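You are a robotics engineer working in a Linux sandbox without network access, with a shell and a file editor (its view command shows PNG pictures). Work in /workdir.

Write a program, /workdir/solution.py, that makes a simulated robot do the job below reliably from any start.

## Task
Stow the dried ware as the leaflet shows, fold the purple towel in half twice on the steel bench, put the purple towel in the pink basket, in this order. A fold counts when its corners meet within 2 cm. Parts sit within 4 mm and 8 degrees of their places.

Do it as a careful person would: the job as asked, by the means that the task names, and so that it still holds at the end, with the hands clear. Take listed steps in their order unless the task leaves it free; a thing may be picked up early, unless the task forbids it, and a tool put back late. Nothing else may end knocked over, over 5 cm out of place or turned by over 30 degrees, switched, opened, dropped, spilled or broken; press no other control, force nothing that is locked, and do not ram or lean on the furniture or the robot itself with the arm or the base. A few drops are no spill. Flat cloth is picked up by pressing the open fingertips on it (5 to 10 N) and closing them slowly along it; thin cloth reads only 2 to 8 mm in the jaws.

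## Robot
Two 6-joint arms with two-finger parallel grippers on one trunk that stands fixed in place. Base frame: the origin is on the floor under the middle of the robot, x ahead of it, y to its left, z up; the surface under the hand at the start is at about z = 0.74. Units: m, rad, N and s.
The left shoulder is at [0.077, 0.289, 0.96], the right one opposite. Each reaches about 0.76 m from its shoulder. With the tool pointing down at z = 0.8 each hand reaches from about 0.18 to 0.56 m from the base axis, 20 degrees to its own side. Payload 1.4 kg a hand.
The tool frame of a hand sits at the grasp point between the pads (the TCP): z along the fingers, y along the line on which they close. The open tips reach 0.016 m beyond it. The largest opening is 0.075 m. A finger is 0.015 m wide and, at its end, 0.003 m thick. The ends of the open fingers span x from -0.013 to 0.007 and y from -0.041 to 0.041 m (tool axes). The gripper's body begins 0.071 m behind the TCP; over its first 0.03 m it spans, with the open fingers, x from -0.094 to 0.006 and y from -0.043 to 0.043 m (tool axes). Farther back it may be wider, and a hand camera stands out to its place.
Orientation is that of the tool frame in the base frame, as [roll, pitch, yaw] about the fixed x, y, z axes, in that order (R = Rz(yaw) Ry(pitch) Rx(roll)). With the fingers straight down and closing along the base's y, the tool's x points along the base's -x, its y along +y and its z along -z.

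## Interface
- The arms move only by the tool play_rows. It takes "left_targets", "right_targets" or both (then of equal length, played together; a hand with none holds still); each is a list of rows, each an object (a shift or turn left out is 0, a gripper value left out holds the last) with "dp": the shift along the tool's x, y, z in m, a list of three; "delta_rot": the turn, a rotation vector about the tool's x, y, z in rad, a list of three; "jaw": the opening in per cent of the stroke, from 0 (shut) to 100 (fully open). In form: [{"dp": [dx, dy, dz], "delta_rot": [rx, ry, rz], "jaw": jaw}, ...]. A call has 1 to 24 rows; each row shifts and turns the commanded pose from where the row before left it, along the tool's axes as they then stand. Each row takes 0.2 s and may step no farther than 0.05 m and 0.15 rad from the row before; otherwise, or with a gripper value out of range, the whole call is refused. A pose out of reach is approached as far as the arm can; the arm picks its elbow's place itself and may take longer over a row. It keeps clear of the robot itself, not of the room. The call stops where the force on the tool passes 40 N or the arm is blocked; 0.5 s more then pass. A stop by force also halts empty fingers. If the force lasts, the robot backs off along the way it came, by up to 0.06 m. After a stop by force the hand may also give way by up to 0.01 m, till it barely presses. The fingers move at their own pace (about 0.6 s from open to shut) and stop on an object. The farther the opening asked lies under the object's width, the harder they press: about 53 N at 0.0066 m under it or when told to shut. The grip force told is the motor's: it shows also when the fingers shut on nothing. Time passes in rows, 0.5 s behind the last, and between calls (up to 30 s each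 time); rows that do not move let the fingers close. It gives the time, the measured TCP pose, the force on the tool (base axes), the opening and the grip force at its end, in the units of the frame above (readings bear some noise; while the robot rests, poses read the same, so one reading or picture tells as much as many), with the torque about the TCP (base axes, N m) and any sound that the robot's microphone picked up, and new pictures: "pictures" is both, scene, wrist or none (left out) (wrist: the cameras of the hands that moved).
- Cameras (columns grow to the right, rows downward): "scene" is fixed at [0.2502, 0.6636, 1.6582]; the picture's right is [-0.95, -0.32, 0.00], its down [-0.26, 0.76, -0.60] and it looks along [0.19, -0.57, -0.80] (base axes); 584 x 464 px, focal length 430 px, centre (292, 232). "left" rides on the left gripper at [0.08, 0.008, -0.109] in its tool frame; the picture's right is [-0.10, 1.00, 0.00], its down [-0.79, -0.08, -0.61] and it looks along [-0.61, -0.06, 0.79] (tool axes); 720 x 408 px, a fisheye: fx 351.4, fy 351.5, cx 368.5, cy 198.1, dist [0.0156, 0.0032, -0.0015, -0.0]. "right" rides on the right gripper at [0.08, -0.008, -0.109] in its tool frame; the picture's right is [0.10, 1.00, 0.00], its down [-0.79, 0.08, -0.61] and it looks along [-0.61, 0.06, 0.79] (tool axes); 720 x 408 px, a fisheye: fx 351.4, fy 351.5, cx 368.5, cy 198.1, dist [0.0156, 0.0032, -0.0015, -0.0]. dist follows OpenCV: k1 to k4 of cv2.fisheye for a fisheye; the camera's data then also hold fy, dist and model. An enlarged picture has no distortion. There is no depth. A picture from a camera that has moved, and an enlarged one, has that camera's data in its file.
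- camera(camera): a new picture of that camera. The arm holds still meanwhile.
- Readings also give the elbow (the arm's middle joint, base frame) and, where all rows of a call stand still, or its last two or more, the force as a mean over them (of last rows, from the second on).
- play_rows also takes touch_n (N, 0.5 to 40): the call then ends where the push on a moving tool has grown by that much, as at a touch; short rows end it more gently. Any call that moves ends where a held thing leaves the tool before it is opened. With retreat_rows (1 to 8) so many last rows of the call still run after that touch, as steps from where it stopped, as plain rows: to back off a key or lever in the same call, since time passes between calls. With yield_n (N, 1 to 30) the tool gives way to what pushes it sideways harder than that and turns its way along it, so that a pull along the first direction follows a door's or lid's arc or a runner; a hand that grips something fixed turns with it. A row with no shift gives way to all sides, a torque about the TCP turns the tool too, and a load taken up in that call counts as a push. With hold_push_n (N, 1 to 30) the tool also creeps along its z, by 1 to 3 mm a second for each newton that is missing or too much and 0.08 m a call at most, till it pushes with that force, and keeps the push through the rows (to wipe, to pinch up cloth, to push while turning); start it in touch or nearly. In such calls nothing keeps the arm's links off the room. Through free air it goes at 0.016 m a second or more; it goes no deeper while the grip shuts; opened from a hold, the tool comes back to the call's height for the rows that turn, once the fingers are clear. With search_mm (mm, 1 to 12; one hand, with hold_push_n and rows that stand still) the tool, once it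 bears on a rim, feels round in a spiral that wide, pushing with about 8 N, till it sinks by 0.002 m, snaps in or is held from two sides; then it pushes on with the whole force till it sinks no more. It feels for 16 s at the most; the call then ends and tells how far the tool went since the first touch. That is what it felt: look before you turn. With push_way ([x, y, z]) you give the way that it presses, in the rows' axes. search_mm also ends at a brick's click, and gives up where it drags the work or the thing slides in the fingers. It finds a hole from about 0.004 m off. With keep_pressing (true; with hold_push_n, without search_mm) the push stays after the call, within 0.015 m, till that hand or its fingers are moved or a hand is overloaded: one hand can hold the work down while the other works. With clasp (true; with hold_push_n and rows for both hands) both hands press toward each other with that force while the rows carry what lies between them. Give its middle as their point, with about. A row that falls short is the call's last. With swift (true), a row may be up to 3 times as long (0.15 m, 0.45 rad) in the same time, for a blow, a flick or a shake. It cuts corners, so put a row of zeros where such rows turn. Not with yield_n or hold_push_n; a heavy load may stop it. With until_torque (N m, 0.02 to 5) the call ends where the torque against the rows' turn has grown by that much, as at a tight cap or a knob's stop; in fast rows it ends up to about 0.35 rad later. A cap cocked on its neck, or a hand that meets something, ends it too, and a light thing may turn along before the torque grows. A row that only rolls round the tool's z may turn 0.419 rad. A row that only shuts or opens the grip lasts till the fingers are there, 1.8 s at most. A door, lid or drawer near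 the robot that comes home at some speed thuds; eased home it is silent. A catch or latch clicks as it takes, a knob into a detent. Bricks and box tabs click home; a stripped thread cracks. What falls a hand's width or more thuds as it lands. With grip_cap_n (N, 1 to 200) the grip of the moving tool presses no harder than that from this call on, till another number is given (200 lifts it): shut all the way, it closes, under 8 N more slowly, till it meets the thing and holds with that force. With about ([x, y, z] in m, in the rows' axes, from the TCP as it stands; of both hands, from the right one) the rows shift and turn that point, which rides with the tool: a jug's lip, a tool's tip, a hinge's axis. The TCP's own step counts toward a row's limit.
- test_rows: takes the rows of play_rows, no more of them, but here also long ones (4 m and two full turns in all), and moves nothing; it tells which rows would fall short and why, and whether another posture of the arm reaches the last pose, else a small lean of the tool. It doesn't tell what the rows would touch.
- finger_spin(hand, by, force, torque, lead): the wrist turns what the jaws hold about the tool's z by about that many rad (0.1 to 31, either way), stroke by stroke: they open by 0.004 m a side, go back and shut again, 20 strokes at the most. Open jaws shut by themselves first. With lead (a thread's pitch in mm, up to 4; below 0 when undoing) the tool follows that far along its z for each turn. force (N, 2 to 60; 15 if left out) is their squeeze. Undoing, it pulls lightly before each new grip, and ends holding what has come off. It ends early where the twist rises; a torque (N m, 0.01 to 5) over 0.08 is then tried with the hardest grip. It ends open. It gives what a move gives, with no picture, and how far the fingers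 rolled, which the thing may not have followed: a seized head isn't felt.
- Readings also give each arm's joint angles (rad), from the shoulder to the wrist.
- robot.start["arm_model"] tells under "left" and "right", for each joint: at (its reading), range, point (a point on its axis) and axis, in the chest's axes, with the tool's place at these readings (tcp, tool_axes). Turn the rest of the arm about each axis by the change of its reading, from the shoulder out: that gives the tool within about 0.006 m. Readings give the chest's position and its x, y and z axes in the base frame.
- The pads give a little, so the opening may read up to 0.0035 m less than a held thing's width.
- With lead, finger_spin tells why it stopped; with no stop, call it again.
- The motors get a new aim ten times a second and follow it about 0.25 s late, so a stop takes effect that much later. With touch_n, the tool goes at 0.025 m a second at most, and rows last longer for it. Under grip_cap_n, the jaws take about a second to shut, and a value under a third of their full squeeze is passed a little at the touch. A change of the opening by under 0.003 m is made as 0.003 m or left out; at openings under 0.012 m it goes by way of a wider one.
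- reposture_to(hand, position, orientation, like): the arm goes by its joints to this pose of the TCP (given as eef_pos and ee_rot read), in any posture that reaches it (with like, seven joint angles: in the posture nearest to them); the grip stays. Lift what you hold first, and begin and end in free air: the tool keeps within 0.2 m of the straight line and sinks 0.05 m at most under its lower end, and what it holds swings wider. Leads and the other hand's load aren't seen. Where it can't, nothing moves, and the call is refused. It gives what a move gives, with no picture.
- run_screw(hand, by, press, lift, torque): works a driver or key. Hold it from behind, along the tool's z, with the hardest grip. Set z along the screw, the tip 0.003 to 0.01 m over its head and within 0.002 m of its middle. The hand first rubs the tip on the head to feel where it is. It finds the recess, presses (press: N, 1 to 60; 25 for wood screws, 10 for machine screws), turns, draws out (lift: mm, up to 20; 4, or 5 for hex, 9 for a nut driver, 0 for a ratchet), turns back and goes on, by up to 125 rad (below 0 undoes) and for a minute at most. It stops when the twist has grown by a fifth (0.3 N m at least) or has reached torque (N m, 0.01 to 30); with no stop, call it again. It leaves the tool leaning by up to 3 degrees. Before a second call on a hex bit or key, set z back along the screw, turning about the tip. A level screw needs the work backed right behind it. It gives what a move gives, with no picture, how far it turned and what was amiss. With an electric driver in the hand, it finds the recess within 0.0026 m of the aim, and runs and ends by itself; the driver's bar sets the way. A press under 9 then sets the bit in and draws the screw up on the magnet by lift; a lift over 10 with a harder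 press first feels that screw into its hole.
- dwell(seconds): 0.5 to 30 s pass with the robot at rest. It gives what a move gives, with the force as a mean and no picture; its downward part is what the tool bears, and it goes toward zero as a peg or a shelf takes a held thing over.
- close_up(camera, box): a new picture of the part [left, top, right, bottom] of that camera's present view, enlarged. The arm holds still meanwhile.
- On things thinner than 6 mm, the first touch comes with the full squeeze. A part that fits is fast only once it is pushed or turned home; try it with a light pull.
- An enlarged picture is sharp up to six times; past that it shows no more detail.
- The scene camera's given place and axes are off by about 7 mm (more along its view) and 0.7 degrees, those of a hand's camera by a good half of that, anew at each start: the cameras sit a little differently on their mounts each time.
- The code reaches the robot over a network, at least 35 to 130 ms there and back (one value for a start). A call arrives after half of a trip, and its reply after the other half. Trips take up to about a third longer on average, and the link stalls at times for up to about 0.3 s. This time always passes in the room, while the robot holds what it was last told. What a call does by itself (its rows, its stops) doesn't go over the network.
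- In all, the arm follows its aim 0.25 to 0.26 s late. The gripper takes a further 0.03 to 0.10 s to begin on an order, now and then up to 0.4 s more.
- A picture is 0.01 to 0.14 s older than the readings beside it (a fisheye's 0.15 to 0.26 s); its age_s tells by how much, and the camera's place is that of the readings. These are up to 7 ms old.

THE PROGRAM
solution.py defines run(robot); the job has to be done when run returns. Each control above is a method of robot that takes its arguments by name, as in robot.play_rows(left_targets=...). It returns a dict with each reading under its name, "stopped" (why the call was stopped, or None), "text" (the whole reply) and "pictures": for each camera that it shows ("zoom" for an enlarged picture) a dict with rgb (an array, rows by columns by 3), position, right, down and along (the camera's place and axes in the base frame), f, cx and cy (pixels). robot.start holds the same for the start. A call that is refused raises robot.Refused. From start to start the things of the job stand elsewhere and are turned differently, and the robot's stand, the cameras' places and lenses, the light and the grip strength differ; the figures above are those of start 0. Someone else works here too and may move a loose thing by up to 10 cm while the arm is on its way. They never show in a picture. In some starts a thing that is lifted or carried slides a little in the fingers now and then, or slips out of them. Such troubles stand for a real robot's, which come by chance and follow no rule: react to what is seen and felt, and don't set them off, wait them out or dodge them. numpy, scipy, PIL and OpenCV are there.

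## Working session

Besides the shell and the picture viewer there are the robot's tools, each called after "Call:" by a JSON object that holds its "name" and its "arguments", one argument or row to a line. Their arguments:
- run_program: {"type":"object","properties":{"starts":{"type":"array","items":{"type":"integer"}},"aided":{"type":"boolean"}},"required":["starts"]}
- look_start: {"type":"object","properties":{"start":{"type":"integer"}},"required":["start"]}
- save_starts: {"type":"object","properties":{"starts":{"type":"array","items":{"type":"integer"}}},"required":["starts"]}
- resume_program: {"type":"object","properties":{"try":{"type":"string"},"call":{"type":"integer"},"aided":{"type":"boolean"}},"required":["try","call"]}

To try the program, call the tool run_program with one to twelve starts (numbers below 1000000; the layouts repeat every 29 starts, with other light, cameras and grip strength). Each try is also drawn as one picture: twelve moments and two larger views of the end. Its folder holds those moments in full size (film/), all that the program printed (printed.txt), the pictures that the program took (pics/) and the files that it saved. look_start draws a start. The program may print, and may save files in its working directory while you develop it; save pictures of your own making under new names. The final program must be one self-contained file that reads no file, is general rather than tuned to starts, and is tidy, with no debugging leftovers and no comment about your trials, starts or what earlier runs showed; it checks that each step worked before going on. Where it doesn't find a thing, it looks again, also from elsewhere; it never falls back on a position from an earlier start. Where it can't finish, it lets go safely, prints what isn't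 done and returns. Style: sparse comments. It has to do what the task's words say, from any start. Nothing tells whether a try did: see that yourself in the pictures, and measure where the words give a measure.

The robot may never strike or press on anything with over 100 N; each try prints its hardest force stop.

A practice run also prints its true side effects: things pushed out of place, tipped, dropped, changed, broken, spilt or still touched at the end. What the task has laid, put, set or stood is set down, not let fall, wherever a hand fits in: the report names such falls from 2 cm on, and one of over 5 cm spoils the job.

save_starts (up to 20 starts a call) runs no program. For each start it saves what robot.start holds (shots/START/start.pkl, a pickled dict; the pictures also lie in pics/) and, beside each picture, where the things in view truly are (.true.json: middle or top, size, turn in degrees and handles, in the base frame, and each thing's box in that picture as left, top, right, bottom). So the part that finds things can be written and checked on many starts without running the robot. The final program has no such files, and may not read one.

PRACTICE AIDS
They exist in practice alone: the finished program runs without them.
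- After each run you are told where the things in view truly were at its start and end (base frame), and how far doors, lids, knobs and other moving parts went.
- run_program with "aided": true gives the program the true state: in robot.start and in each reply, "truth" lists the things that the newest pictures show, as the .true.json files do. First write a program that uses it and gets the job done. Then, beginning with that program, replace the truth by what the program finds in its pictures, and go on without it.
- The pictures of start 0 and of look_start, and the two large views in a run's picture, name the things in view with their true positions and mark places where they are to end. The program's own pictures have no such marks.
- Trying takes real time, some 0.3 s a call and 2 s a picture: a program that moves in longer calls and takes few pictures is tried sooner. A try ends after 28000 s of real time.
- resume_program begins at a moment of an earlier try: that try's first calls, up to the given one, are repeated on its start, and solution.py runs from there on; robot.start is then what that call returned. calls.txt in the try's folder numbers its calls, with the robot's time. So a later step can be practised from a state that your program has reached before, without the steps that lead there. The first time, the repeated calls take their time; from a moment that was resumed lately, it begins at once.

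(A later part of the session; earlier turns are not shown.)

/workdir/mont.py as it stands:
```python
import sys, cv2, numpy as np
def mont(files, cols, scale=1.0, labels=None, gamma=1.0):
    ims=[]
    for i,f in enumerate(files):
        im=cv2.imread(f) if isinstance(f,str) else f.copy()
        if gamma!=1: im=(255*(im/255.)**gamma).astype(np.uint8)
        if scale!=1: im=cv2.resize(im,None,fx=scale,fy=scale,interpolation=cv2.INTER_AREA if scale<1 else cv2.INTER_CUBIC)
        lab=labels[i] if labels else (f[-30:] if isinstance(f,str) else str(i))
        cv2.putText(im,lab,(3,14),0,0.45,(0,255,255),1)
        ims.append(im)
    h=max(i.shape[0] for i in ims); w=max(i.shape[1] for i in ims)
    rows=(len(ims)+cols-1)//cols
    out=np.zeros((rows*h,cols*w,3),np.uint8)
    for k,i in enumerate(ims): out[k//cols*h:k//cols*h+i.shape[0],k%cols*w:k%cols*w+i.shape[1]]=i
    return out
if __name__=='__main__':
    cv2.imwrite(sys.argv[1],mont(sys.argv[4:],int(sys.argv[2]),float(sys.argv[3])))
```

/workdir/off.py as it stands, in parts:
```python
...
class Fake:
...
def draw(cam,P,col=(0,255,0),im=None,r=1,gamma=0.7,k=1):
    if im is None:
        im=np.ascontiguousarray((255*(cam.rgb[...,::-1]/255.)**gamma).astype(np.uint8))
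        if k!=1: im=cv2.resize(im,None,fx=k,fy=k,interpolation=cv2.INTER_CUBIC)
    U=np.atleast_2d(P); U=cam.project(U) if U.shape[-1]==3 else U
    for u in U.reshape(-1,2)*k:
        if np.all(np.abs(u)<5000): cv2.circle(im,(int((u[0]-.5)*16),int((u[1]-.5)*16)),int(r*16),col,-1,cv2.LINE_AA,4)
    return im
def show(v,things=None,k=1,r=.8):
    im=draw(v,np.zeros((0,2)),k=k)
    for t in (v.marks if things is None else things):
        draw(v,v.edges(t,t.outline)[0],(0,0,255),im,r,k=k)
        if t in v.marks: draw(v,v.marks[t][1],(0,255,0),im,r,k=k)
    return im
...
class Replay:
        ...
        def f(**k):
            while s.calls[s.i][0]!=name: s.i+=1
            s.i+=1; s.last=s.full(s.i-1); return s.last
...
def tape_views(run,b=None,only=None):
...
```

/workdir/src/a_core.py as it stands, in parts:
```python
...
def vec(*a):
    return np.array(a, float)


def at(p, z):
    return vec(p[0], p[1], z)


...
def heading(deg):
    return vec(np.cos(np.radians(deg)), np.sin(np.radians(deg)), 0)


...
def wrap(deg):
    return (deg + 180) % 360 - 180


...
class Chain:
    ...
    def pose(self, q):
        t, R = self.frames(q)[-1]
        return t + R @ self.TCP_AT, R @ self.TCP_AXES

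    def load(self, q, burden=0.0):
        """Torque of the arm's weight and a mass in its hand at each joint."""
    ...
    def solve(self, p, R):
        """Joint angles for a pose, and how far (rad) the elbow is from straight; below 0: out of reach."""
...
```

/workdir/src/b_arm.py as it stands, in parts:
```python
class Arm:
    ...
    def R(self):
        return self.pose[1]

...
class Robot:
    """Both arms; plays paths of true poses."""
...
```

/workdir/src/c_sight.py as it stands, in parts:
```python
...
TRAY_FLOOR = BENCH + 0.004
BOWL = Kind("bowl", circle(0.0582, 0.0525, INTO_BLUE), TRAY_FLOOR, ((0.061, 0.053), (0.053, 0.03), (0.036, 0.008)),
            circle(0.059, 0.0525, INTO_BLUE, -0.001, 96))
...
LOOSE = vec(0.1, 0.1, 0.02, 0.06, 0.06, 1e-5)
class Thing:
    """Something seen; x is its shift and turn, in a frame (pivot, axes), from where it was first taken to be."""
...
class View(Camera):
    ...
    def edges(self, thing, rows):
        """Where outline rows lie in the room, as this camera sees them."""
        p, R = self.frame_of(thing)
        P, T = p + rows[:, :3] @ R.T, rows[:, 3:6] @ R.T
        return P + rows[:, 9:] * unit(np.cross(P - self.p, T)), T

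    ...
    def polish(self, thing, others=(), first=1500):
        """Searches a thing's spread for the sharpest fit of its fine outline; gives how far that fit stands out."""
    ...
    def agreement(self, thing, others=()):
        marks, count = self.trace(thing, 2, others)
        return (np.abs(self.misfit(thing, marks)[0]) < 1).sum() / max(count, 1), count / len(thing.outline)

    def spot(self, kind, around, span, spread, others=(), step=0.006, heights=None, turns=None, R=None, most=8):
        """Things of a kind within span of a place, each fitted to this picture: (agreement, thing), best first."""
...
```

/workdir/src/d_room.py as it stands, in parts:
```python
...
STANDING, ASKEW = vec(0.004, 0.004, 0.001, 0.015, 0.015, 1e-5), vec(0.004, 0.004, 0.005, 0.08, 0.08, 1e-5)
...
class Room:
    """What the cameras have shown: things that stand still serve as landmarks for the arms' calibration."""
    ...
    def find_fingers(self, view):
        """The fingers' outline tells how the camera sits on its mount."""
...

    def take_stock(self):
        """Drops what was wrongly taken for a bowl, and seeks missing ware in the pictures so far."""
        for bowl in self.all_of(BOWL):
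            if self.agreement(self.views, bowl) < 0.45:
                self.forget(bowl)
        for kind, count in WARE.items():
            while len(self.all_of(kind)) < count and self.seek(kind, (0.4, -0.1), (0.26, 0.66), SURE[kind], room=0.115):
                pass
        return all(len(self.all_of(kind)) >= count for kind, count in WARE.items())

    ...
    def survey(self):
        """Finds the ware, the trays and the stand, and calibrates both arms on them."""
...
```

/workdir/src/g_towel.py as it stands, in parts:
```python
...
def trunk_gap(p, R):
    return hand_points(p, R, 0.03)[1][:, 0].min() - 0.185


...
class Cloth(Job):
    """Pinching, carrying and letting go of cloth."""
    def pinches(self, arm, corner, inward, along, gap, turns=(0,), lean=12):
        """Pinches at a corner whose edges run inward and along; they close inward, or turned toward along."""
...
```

Call:
{"name": "run_program", "arguments": {
  "starts": [0,1,4,6],
  "aided": true
}}

```text
start 0: the program ran to its end; ended at 47 s after 32 calls; force stops 0; side effects: ware towel is still touched; picture: runs/021_start0/film.png
truly, at the start (base frame, m): ware stand middle [0.595, -0.131, 0.881], turned -90.0 degrees; large nesting basin middle [0.422, -0.582, 0.773], turned -90.0 degrees; small nesting basin middle [0.265, -0.445, 0.77], turned -90.0 degrees; blue-rimmed rice bowl middle [0.35, 0.26, 0.771], turned -90.0 degrees; blue-rimmed rice bowl middle [0.239, 0.361, 0.771], turned -90.0 degrees; blue-rimmed rice bowl middle [0.239, 0.159, 0.771], turned -90.0 degrees; blue-rimmed rice bowl middle [0.461, 0.361, 0.771], turned -90.0 degrees; blue-rimmed rice bowl middle [0.461, 0.159, 0.771], turned -90.0 degrees; blue-rimmed rice bowl middle [0.24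, -0.618, 0.771], turned -90.0 degrees; short ladle middle [0.579, -0.52, 0.753], turned -90.0 degrees; short ladle middle [0.635, -0.56, 0.753], turned 90.0 degrees; short ladle middle [0.691, -0.52, 0.753], turned -90.0 degrees; purple towel middle [0.312, -0.138, 0.755], its own corners [[0.365, -0.178, 0.741], [0.337, -0.082, 0.741], [0.228, -0.046, 0.742], [0.27, -0.294, 0.745]], 45% lying open; steel bench top [0.57, -0.33, 0.74], turned -90.0 degrees; ware basket top [0.621, 0.234, 0.744], turned -90.0 degrees; blue draining tray middle [0.35, -0.52, 0.745], turned -90.0 degrees
truly, at the end (base frame, m): ware stand middle [0.595, -0.131, 0.881], turned -90.0 degrees; large nesting basin middle [0.422, -0.582, 0.773], turned -90.0 degrees; small nesting basin middle [0.265, -0.445, 0.77], turned -90.0 degrees; blue-rimmed rice bowl middle [0.35, 0.26, 0.771], turned -90.0 degrees; blue-rimmed rice bowl middle [0.239, 0.361, 0.771], turned -90.0 degrees; blue-rimmed rice bowl middle [0.239, 0.159, 0.771], turned -90.0 degrees; blue-rimmed rice bowl middle [0.461, 0.361, 0.771], turned -90.0 degrees; blue-rimmed rice bowl middle [0.461, 0.159, 0.771], turned -90.0 degrees; blue-rimmed rice bowl middle [0.24, -0.618, 0.771], turned -90.0 degrees; short ladle middle [0.579, -0.52, 0.753], turned -90.0 degrees; short ladle middle [0.635, -0.56, 0.753], turned 90.0 degrees; short ladle middle [0.691, -0.52, 0.753], turned -90.0 degrees; purple towel middle [0.312, -0.142, 0.757], its own corners [[0.363, -0.182, 0.741], [0.339, -0.083, 0.741], [0.228, -0.054, 0.742], [0.278, -0.287, 0.769]], 42% lying open; steel bench top [0.57, -0.33, 0.74], turned -90.0 degrees; ware basket top [0.621, 0.234, 0.744], turned -90.0 degrees; blue draining tray middle [0.35, -0.52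, 0.745], turned -90.0 degrees

start 1: the program ran to its end; ended at 49 s after 30 calls; force stops 0; side effects: ware towel is still touched; picture: runs/021_start1/film.png
truly, at the start (base frame, m): ware stand middle [0.645, -0.081, 0.881], turned -90.0 degrees; large nesting basin middle [0.472, -0.532, 0.773], turned -90.0 degrees; small nesting basin middle [0.315, -0.395, 0.77], turned -90.0 degrees; blue-rimmed rice bowl middle [0.4, 0.31, 0.771], turned -90.0 degrees; blue-rimmed rice bowl middle [0.289, 0.411, 0.771], turned -90.0 degrees; blue-rimmed rice bowl middle [0.289, 0.209, 0.771], turned -90.0 degrees; blue-rimmed rice bowl middle [0.511, 0.411, 0.771], turned -90.0 degrees; blue-rimmed rice bowl middle [0.511, 0.209, 0.771], turned -90.0 degrees; blue-rimmed rice bowl middle [0.29, -0.568, 0.771], turned -90.0 degrees; short ladle middle [0.629, -0.47, 0.753], turned -90.0 degrees; short ladle middle [0.685, -0.51, 0.753], turned 90.0 degrees; short ladle middle [0.741, -0.47, 0.753], turned -90.0 degrees; purple towel middle [0.362, -0.088, 0.755], its own corners [[0.415, -0.128, 0.741], [0.387, -0.032, 0.741], [0.278, 0.004, 0.742], [0.32, -0.244, 0.745]], 45% lying open; steel bench top [0.62, -0.28, 0.74], turned -90.0 degrees; ware basket top [0.685, 0.272, 0.744], turned -93.0 degrees; blue draining tray middle [0.4, -0.47, 0.745], turned -90.0 degrees
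truly, at the end (base frame, m): ware stand middle [0.645, -0.081, 0.881], turned -90.0 degrees; large nesting basin middle [0.472, -0.532, 0.773], turned -90.0 degrees; small nesting basin middle [0.315, -0.395, 0.77], turned -90.0 degrees; blue-rimmed rice bowl middle [0.4, 0.31, 0.771], turned -90.0 degrees; blue-rimmed rice bowl middle [0.289, 0.411, 0.771], turned -90.0 degrees; blue-rimmed rice bowl middle [0.289, 0.209, 0.771], turned -90.0 degrees; blue-rimmed rice bowl middle [0.511, 0.411, 0.771], turned -90.0 degrees; blue-rimmed rice bowl middle [0.511, 0.209, 0.771], turned -90.0 degrees; blue-rimmed rice bowl middle [0.29, -0.568, 0.771], turned -90.0 degrees; short ladle middle [0.629, -0.47, 0.753], turned -90.0 degrees; short ladle middle [0.685, -0.51, 0.753], turned 90.0 degrees; short ladle middle [0.741, -0.47, 0.753], turned -90.0 degrees; purple towel middle [0.527, -0.053, 0.915], its own corners [[0.527, -0.181, 0.774], [0.469, 0.051, 0.799], [0.529, 0.078, 1.025], [0.526, -0.185, 1.024]], 15% lying open; steel bench top [0.62, -0.28, 0.74], turned -90.0 degrees; ware basket top [0.685, 0.272, 0.744], turned -93.0 degrees; pink basket middle [0.685, 0.272, 0.757], turned -93.0 degrees

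start 4: the program ran to its end; ended at 35 s after 59 calls; force stops 0; side effects: none; picture: runs/021_start4/film.png
truly, at the start (base frame, m): ware stand middle [0.595, -0.181, 0.881], turned -90.0 degrees; large nesting basin middle [0.422, -0.632, 0.773], turned -90.0 degrees; small nesting basin middle [0.265, -0.495, 0.77], turned -90.0 degrees; blue-rimmed rice bowl middle [0.35, 0.21, 0.771], turned -90.0 degrees; blue-rimmed rice bowl middle [0.239, 0.311, 0.771], turned -90.0 degrees; blue-rimmed rice bowl middle [0.239, 0.109, 0.771], turned -90.0 degrees; blue-rimmed rice bowl middle [0.461, 0.311, 0.771], turned -90.0 degrees; blue-rimmed rice bowl middle [0.461, 0.109, 0.771], turned -90.0 degrees; blue-rimmed rice bowl middle [0.24, -0.668, 0.771], turned -90.0 degrees; short ladle middle [0.579, -0.57, 0.753], turned -90.0 degrees; short ladle middle [0.635, -0.61, 0.753], turned 90.0 degrees; short ladle middle [0.691, -0.57, 0.753], turned -90.0 degrees; purple towel middle [0.312, -0.188, 0.755], its own corners [[0.365, -0.228, 0.741], [0.337, -0.132, 0.741], [0.228, -0.096, 0.742], [0.27, -0.344, 0.745]], 45% lying open; steel bench top [0.57, -0.38, 0.74], turned -90.0 degrees; ware basket top [0.642, 0.174, 0.744], turned -92.0 degrees; blue draining tray middle [0.35, -0.57, 0.745], turned -90.0 degrees
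truly, at the end (base frame, m): ware stand middle [0.595, -0.181, 0.881], turned -90.0 degrees; large nesting basin middle [0.422, -0.632, 0.773], turned -90.0 degrees; small nesting basin middle [0.265, -0.495, 0.77], turned -90.0 degrees; blue-rimmed rice bowl middle [0.35, 0.21, 0.771], turned -90.0 degrees; blue-rimmed rice bowl middle [0.239, 0.311, 0.771], turned -90.0 degrees; blue-rimmed rice bowl middle [0.239, 0.109, 0.771], turned -90.0 degrees; blue-rimmed rice bowl middle [0.461, 0.311, 0.771], turned -90.0 degrees; blue-rimmed rice bowl middle [0.461, 0.109, 0.771], turned -90.0 degrees; blue-rimmed rice bowl middle [0.24, -0.668, 0.771], turned -90.0 degrees; short ladle middle [0.579, -0.57, 0.753], turned -90.0 degrees; short ladle middle [0.635, -0.61, 0.753], turned 90.0 degrees; short ladle middle [0.691, -0.57, 0.753], turned -90.0 degrees; purple towel middle [0.312, -0.188, 0.755], its own corners [[0.365, -0.228, 0.741], [0.337, -0.132, 0.741], [0.228, -0.096, 0.742], [0.27, -0.344, 0.745]], 45% lying open; steel bench top [0.57, -0.38, 0.74], turned -90.0 degrees; ware basket top [0.642, 0.174, 0.744], turned -92.0 degrees; blue draining tray middle [0.35, 0.21, 0.745], turned -90.0 degrees

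start 6: the program crashed; ended at 16 s after 9 calls; force stops 0; side effects: none; picture: runs/021_start6/film.png
truly, at the start (base frame, m): ware stand middle [0.645, -0.031, 0.881], turned -90.0 degrees; large nesting basin middle [0.472, -0.482, 0.773], turned -90.0 degrees; small nesting basin middle [0.315, -0.345, 0.77], turned -90.0 degrees; blue-rimmed rice bowl middle [0.4, 0.36, 0.771], turned -90.0 degrees; blue-rimmed rice bowl middle [0.289, 0.461, 0.771], turned -90.0 degrees; blue-rimmed rice bowl middle [0.289, 0.259, 0.771], turned -90.0 degrees; blue-rimmed rice bowl middle [0.511, 0.461, 0.771], turned -90.0 degrees; blue-rimmed rice bowl middle [0.511, 0.259, 0.771], turned -90.0 degrees; blue-rimmed rice bowl middle [0.29, -0.518, 0.771], turned -90.0 degrees; short ladle middle [0.648, -0.424, 0.753], turned -87.0 degrees; short ladle middle [0.706, -0.461, 0.753], turned 93.0 degrees; short ladle middle [0.76, -0.417, 0.753], turned -87.0 degrees; purple towel middle [0.362, -0.038, 0.755], its own corners [[0.415, -0.078, 0.741], [0.387, 0.018, 0.741], [0.278, 0.054, 0.742], [0.32, -0.194, 0.745]], 45% lying open; steel bench top [0.62, -0.23, 0.74], turned -90.0 degrees; ware basket top [0.689, 0.322, 0.744], turned -91.0 degrees; blue draining tray middle [0.4, 0.36, 0.745], turned -90.0 degrees
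truly, at the end (base frame, m): ware stand middle [0.645, -0.031, 0.881], turned -90.0 degrees; large nesting basin middle [0.472, -0.482, 0.773], turned -90.0 degrees; small nesting basin middle [0.315, -0.345, 0.77], turned -90.0 degrees; blue-rimmed rice bowl middle [0.4, 0.36, 0.771], turned -90.0 degrees; blue-rimmed rice bowl middle [0.289, 0.461, 0.771], turned -90.0 degrees; blue-rimmed rice bowl middle [0.289, 0.259, 0.771], turned -90.0 degrees; blue-rimmed rice bowl middle [0.511, 0.461, 0.771], turned -90.0 degrees; blue-rimmed rice bowl middle [0.511, 0.259, 0.771], turned -90.0 degrees; blue-rimmed rice bowl middle [0.29, -0.518, 0.771], turned -90.0 degrees; short ladle middle [0.648, -0.424, 0.753], turned -87.0 degrees; short ladle middle [0.706, -0.461, 0.753], turned 93.0 degrees; short ladle middle [0.76, -0.417, 0.753], turned -87.0 degrees; purple towel middle [0.362, -0.038, 0.755], its own corners [[0.415, -0.078, 0.741], [0.387, 0.018, 0.741], [0.278, 0.054, 0.742], [0.32, -0.194, 0.745]], 45% lying open; steel bench top [0.62, -0.23, 0.74], turned -90.0 degrees; ware basket top [0.689, 0.322, 0.744], turned -91.0 degrees; blue draining tray middle [0.4, 0.36, 0.745], turned -90.0 degrees
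Traceback (most recent call last):
  File "solution.py", line 1971, in run
    b=Robot(robot); L,R=b.arms; room=Room(b); room.survey(); job=Cloth(room); S=room.stand.p-(0,.1242,0)
                                              ~~~~~~~~~~~^^
  File "solution.py", line 1034, in survey
    self.tour({arm: self.vantage(arm, p, tool(arm.azimuth(p), tilt, roll * arm.sign), distance)
                                              ~~~~~~~~~~~^^^
  File "solution.py", line 261, in azimuth
    return bearing(np.asarray(p, float)[:2] - self.foot[:2])
                   ~~~~~~~~~~~~~~~~~~~~^^^^
IndexError: too many indices for array: array is 0-dimensional, but 1 were indexed
```

```bash
cd /workdir; for s in 0 1 4 6; do echo "== $s"; cut -c1-200 runs/021_start$s/log.txt | grep -v ' now \|can True\|start '; done
```

```text
== 0
variant 3 /workdir/runs/021_start0
   chose [(-95, 32, np.float64(0.5)), (-58, 12, np.float64(0.09))]
   pinched [0.0, 0.0027]
END the cloth is not in the fingers , 1.0]]
wall 94.38020324707031
== 1
variant 1 /workdir/runs/021_start1
   chose [(-95, 12, np.float64(0.0)), (-58, 12, np.float64(0.0))]
   pinched [0.0026, 0.0026]
   outward!
  49.3 hang 511 -178 34 | 455 55 59 | 516 81 285 | 513 -182 284 open 0.14 top 301 gap 2.3 2.6
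END the right hand cannot reach [ 0.293 -0.169  0.871] , 1.0]]
wall 100.5773389339447
== 4
variant 2 /workdir/runs/021_start4
END there is no pinch for it , 1.0]]
wall 71.6983642578125
== 6
variant 0 /workdir/runs/021_start6
wall 27.945087671279907
```

```bash
cd /workdir && cat > t28.py <<'E'
from off import *
st,calls=pickle.load(open('runs/021_start4/tape.pkl','rb'))
import collections
print(collections.Counter(c[2]['text'][:150] for c in calls if c[0]=='test_rows').most_common(4))
b=Robot(Fake(4)); j=Cloth(Room(b)); L=b.left
for p in j.pinches(L,vec(.228,-.096,0),heading(-5),heading(-95),.035,(0,15,30,45,60,75,90))[:14]: print(round(wrap(p.facing)),p.lean,round(p.cost,2),round(trunk_gap(*p.pose()),3),L.solve(*p.pose()))
E
python3 t28.py; python3 mont.py v/a.png 2 0.8 runs/021_start6/pics/00[2-9]_*.png;  cat runs/021_start6/calls.txt | cut -c1-100
```

```text
[("left hand would fall short: row 17, 18, 19 (row 17: the arm would meet the robot's body; short by 0.013 m and 0.0 rad; no clear posture reaches the la", 6), ("left hand would fall short: row 18, 19 (row 18: the arm would meet the robot's body; short by 0.03 m and 0.0 rad; no clear posture reaches the last po", 5), ("left hand would fall short: row 17, 18, 19 (row 17: the arm would meet the robot's body; short by 0.023 m and 0.0 rad; no clear posture reaches the la", 5), ("left hand would fall short: row 18, 19 (row 18: the arm would meet the robot's body; short by 0.024 m and 0.0 rad; no clear posture reaches the last p", 4)]
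-95 12 0.04 -0.002 (array([ 1.1637,  0.8626,  1.4722,  0.6051,  1.461 , -0.4831]), np.float64(0.9308132971263167))
-95 22 0.2 -0.0 (array([ 1.1271,  0.7495,  1.7153,  0.3239,  1.3695, -0.4949]), np.float64(1.2119552538163316))
-95 2 0.27 -0.003 (array([ 1.1959,  1.0188,  1.1761,  0.8996,  1.5439, -0.4616]), np.float64(0.6362890752997499))
-95 32 0.4 0.002 (array([ 1.0866,  0.6763,  1.9228,  0.04  ,  1.2705, -0.494 ]), np.float64(1.1314965846299618))
-110 12 0.53 -0.018 (array([ 1.1663,  0.8673,  1.4614,  0.6427,  1.4169, -0.7408]), np.float64(0.8932032854318939))
-95 -8 0.59 -0.005 (array([ 1.2236,  1.2493,  0.7547,  1.2494,  1.618 , -0.4322]), np.float64(0.21288898974562365))
-110 22 0.59 -0.011 (array([ 1.1141,  0.7734,  1.6627,  0.4156,  1.2866, -0.765 ]), np.float64(1.1202882674617995))
-110 32 0.65 -0.004 (array([ 1.0577,  0.714 ,  1.833 ,  0.1906,  1.1469, -0.7757]), np.float64(1.1119413687703288))
-110 2 0.84 -0.024 (array([ 1.2132,  0.9978,  1.2174,  0.884 ,  1.5367, -0.7061]), np.float64(0.6518756666463521))
-125 32 0.86 -0.006 (array([ 1.0378,  0.7706,  1.7067,  0.395 ,  1.0573, -1.0755]), np.float64(0.9840150373307368))
-125 22 0.9 -0.018 (array([ 1.1045,  0.8074,  1.5904,  0.5385,  1.2239, -1.0428]), np.float64(0.99738656461679))
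-125 12 0.92 -0.029 (array([ 1.1684,  0.8738,  1.447 ,  0.6929,  1.3823, -1.002 ]), np.float64(0.8430370109081807))
-140 32 0.98 -0.004 (array([ 1.0277,  0.847 ,  1.5473,  0.6371,  1.0093, -1.3875]), np.float64(0.6720314901847799))
-155 32 1.07 0.002 (array([ 1.0271,  0.9409,  1.3617,  0.8944,  1.0055, -1.6981]), np.float64(0.36142938017627224))
1 3.6 s play_rows
2 3.7 s camera
3 4.1 s camera
4 7.8 s play_rows
5 7.9 s camera
6 8.3 s camera
7 15.3 s play_rows
8 15.4 s camera
9 15.6 s camera
```

View /workdir/v/a.png

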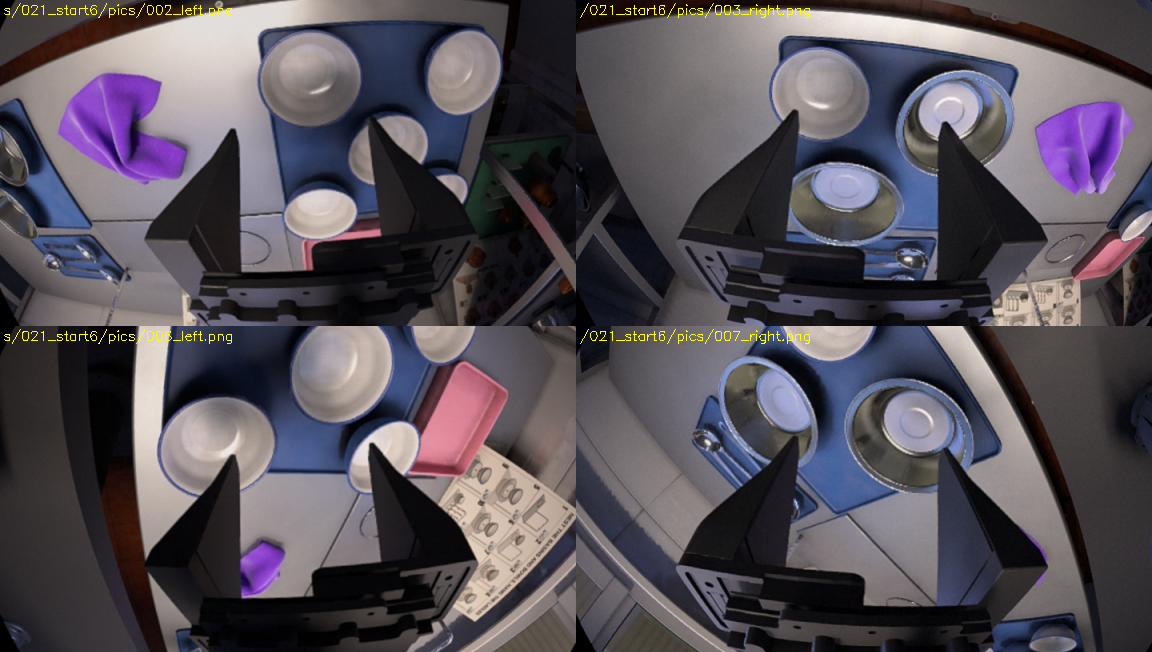

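```bash
cd /workdir && cat > t29.py <<'E'
from off import *
r=Replay(sys.argv[1]); b=Robot(r); room=Room(b)
for name in('explore','take_stock'):
    def wrapf(f,name=name):
        def g(*a,**k):
            o=f(*a,**k); print(name,a[0].arm.side if a else '',[(t.kind.name[0],*np.round(t.p[:2]*1e3).astype(int).tolist(),round(float(room.agreement(room.views,t)),2)) for t in room.things],np.degrees(b.right.x[:6]).round(1),[''.join(t.kind.name[0] for t in v.marks) for v in room.views]); return o
        return g
    setattr(room,name,wrapf(getattr(room,name)))
try: room.survey()
except Exception as e: print(repr(e))
cv2.imwrite('v/a.png',mont([show(v,[t for t in room.things]) for v in room.views if v.arm is b.right],3,.75))
E
python3 t29.py 021_start6
```

```text
explore left [('b', 282, 461, 0.85), ('b', 503, 261, 0.91), ('b', 295, 248, 0.04), ('b', 393, 361, 0.87)] [ 0.  -0.4  0.   0.   0.   0. ] ['fbbbb']
explore right [('b', 282, 461, 0.85), ('b', 503, 261, 0.91), ('b', 295, 248, 0.04), ('b', 393, 361, 0.87), ('b', 293, -517, 0.07), ('b', 284, -364, 0.62)] [-0.   0.1  0.5  0.3  1.6  0.1] ['fbbbb', 'fbb']
explore left [('b', 277, 463, 0.91), ('b', 500, 262, 0.95), ('b', 295, 248, 0.07), ('b', 388, 362, 0.94), ('b', 293, -517, 0.07), ('b', 282, -363, 0.8)] [-0.   0.2  0.6  0.5  1.5  0.1] ['fbbbb', 'fbb', 'fbb']
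explore right [('b', 277, 463, 0.91), ('b', 500, 262, 0.95), ('b', 295, 248, 0.08), ('b', 388, 362, 0.94), ('b', 293, -517, 0.1), ('b', 277, -366, 0.76)] [-0.   0.4  0.5  0.3  2.3 -1.8] ['fbbbb', 'fbb', 'fbb', 'fb']
take_stock  [('b', 276, 462, 0.91), ('b', 500, 262, 0.95), ('b', 388, 362, 0.93), ('b', 277, -367, 0.79), ('b', 278, 260, 0.95), ('b', 498, 465, 0.87)] [ 0.   0.2  0.6  0.4  2.4 -1.8] ['fbbbbb', 'fb', 'fbbbb', 'fb']
explore left [('b', 274, 463, 0.95), ('b', 498, 263, 0.94), ('b', 386, 362, 0.94), ('b', 277, -367, 0.77), ('b', 276, 260, 0.95), ('b', 497, 465, 0.94)] [ 0.   0.2  0.6  0.4  2.4 -1.9] ['fbbbbb', 'fb', 'fbbbb', 'fb', 'fbbbb']
explore right [('b', 274, 463, 0.95), ('b', 498, 263, 0.94), ('b', 386, 362, 0.94), ('b', 278, -367, 0.44), ('b', 276, 260, 0.95), ('b', 497, 465, 0.94)] [ 0.   0.1  0.5  0.7  2.8 -0.8] ['fbbbbb', 'fb', 'fbbbb', 'fb', 'fbbbb', 'f']
take_stock  [('b', 274, 463, 0.95), ('b', 498, 263, 0.94), ('b', 386, 362, 0.94), ('b', 276, 260, 0.95), ('b', 497, 465, 0.94)] [ 0.   0.1  0.5  0.7  2.8 -0.8] ['fbbbbb', 'f', 'fbbbb', 'f', 'fbbbb', 'f']
IndexError('too many indices for array: array is 0-dimensional, but 1 were indexed')
```

```bash
cd /workdir && cat > t30.py <<'E'
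from off import *
b,V=tape_views(sys.argv[1],only=lambda i:i<3); room=Room(b); ims=[]
for v in V:
    room.find_fingers(v); im=draw(v,np.zeros((0,2)))
    for share,seen in v.spot(BOWL, at(v.p + 0.25 * v.R[:, 2], TRAY_FLOOR), 0.35, LOOSE, [],step=0.008, heights=(0.02, 0.02)):
        t=Thing(BOWL,seen.p,seen.R,ASKEW); c=v.polish(t)
        print(v.arm.side,round(share,2),seen.p,round(seen.tilt,1),'polish %.2f'%c,t.p,round(t.tilt,1)); 
        if share>.6: draw(v,v.edges(seen,seen.outline)[0],(0,0,255) if share>.87 else (0,255,255),im,1)
    ims.append(im)
cv2.imwrite('v/a.png',mont(ims,2,1))
E
python3 t30.py 021_start6; python3 t30.py 020_start6 >/tmp/o; cat /tmp/o;  python3 t30.py 021_start6 >/dev/null
```

```text
left 1.0 [0.2947 0.4498 0.7348] 2.8 polish 0.61 [0.2941 0.4487 0.7369] 2.8
left 1.0 [0.5156 0.249  0.749 ] 2.5 polish 0.58 [0.5147 0.2488 0.7501] 3.4
left 1.0 [0.2954 0.2483 0.7399] 2.4 polish 0.63 [0.2951 0.2484 0.742 ] 2.7
left 1.0 [0.4048 0.3491 0.743 ] 2.6 polish 0.63 [0.4042 0.3483 0.7454] 3.6
left 0.49 [0.5128 0.45   0.7445] 0.9 polish 0.60 [0.5132 0.4505 0.746 ] 2.7
left 0.3 [0.621  0.3154 0.7462] 1.1 polish 0.28 [0.6108 0.3213 0.7363] 10.9
right 1.0 [ 0.2934 -0.5165  0.7382] 0.7 polish 0.65 [ 0.2943 -0.5164  0.7395] 3.8
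right 0.95 [ 0.2957 -0.3628  0.7773] 2.0 polish 0.35 [ 0.2952 -0.3629  0.7778] 2.2
right 0.49 [ 0.6365 -0.3682  0.7405] 1.5 polish 0.39 [ 0.6435 -0.3678  0.7373] 4.7
right 0.38 [ 0.6431 -0.4054  0.7434] 0.4 polish 0.00 [ 0.6432 -0.403   0.7588] 6.2
right 0.3 [ 0.6093 -0.4028  0.7605] 2.8 polish 0.00 [ 0.6121 -0.3993  0.7716] 8.3
left 1.0 [0.5148 0.2483 0.7494] 2.4 polish 0.58 [0.5135 0.248  0.7507] 3.2
left 0.98 [0.2945 0.4492 0.7343] 2.8 polish 0.61 [0.2941 0.4487 0.7361] 2.8
left 0.98 [0.2951 0.2477 0.7398] 2.4 polish 0.64 [0.2949 0.2477 0.742 ] 2.9
left 0.97 [0.4044 0.3483 0.7429] 2.6 polish 0.62 [0.4039 0.3479 0.7454] 3.8
left 0.53 [0.5114 0.4483 0.7451] 1.0 polish 0.61 [0.5116 0.4487 0.7467] 2.8
left 0.34 [0.6199 0.3119 0.7473] 0.8 polish 0.31 [0.6165 0.32   0.7404] 5.5
right 0.98 [ 0.293  -0.5156  0.7421] 0.8 polish 0.65 [ 0.2944 -0.5156  0.743 ] 4.4
right 0.5 [ 0.2964 -0.3463  0.7323] 3.3 polish 0.27 [ 0.2948 -0.3419  0.727 ] 7.4
right 0.4 [ 0.4504 -0.4948  0.7232] 5.2 polish 0.21 [ 0.4478 -0.4939  0.7231] 5.1
right 0.38 [ 0.5611 -0.3722  0.7482] 0.8 polish 0.21 [ 0.5543 -0.3798  0.7407] 12.7
right 0.19 [ 0.6216 -0.4983  0.7418] 0.5 polish 0.34 [ 0.6176 -0.5079  0.732 ] 22.9
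```

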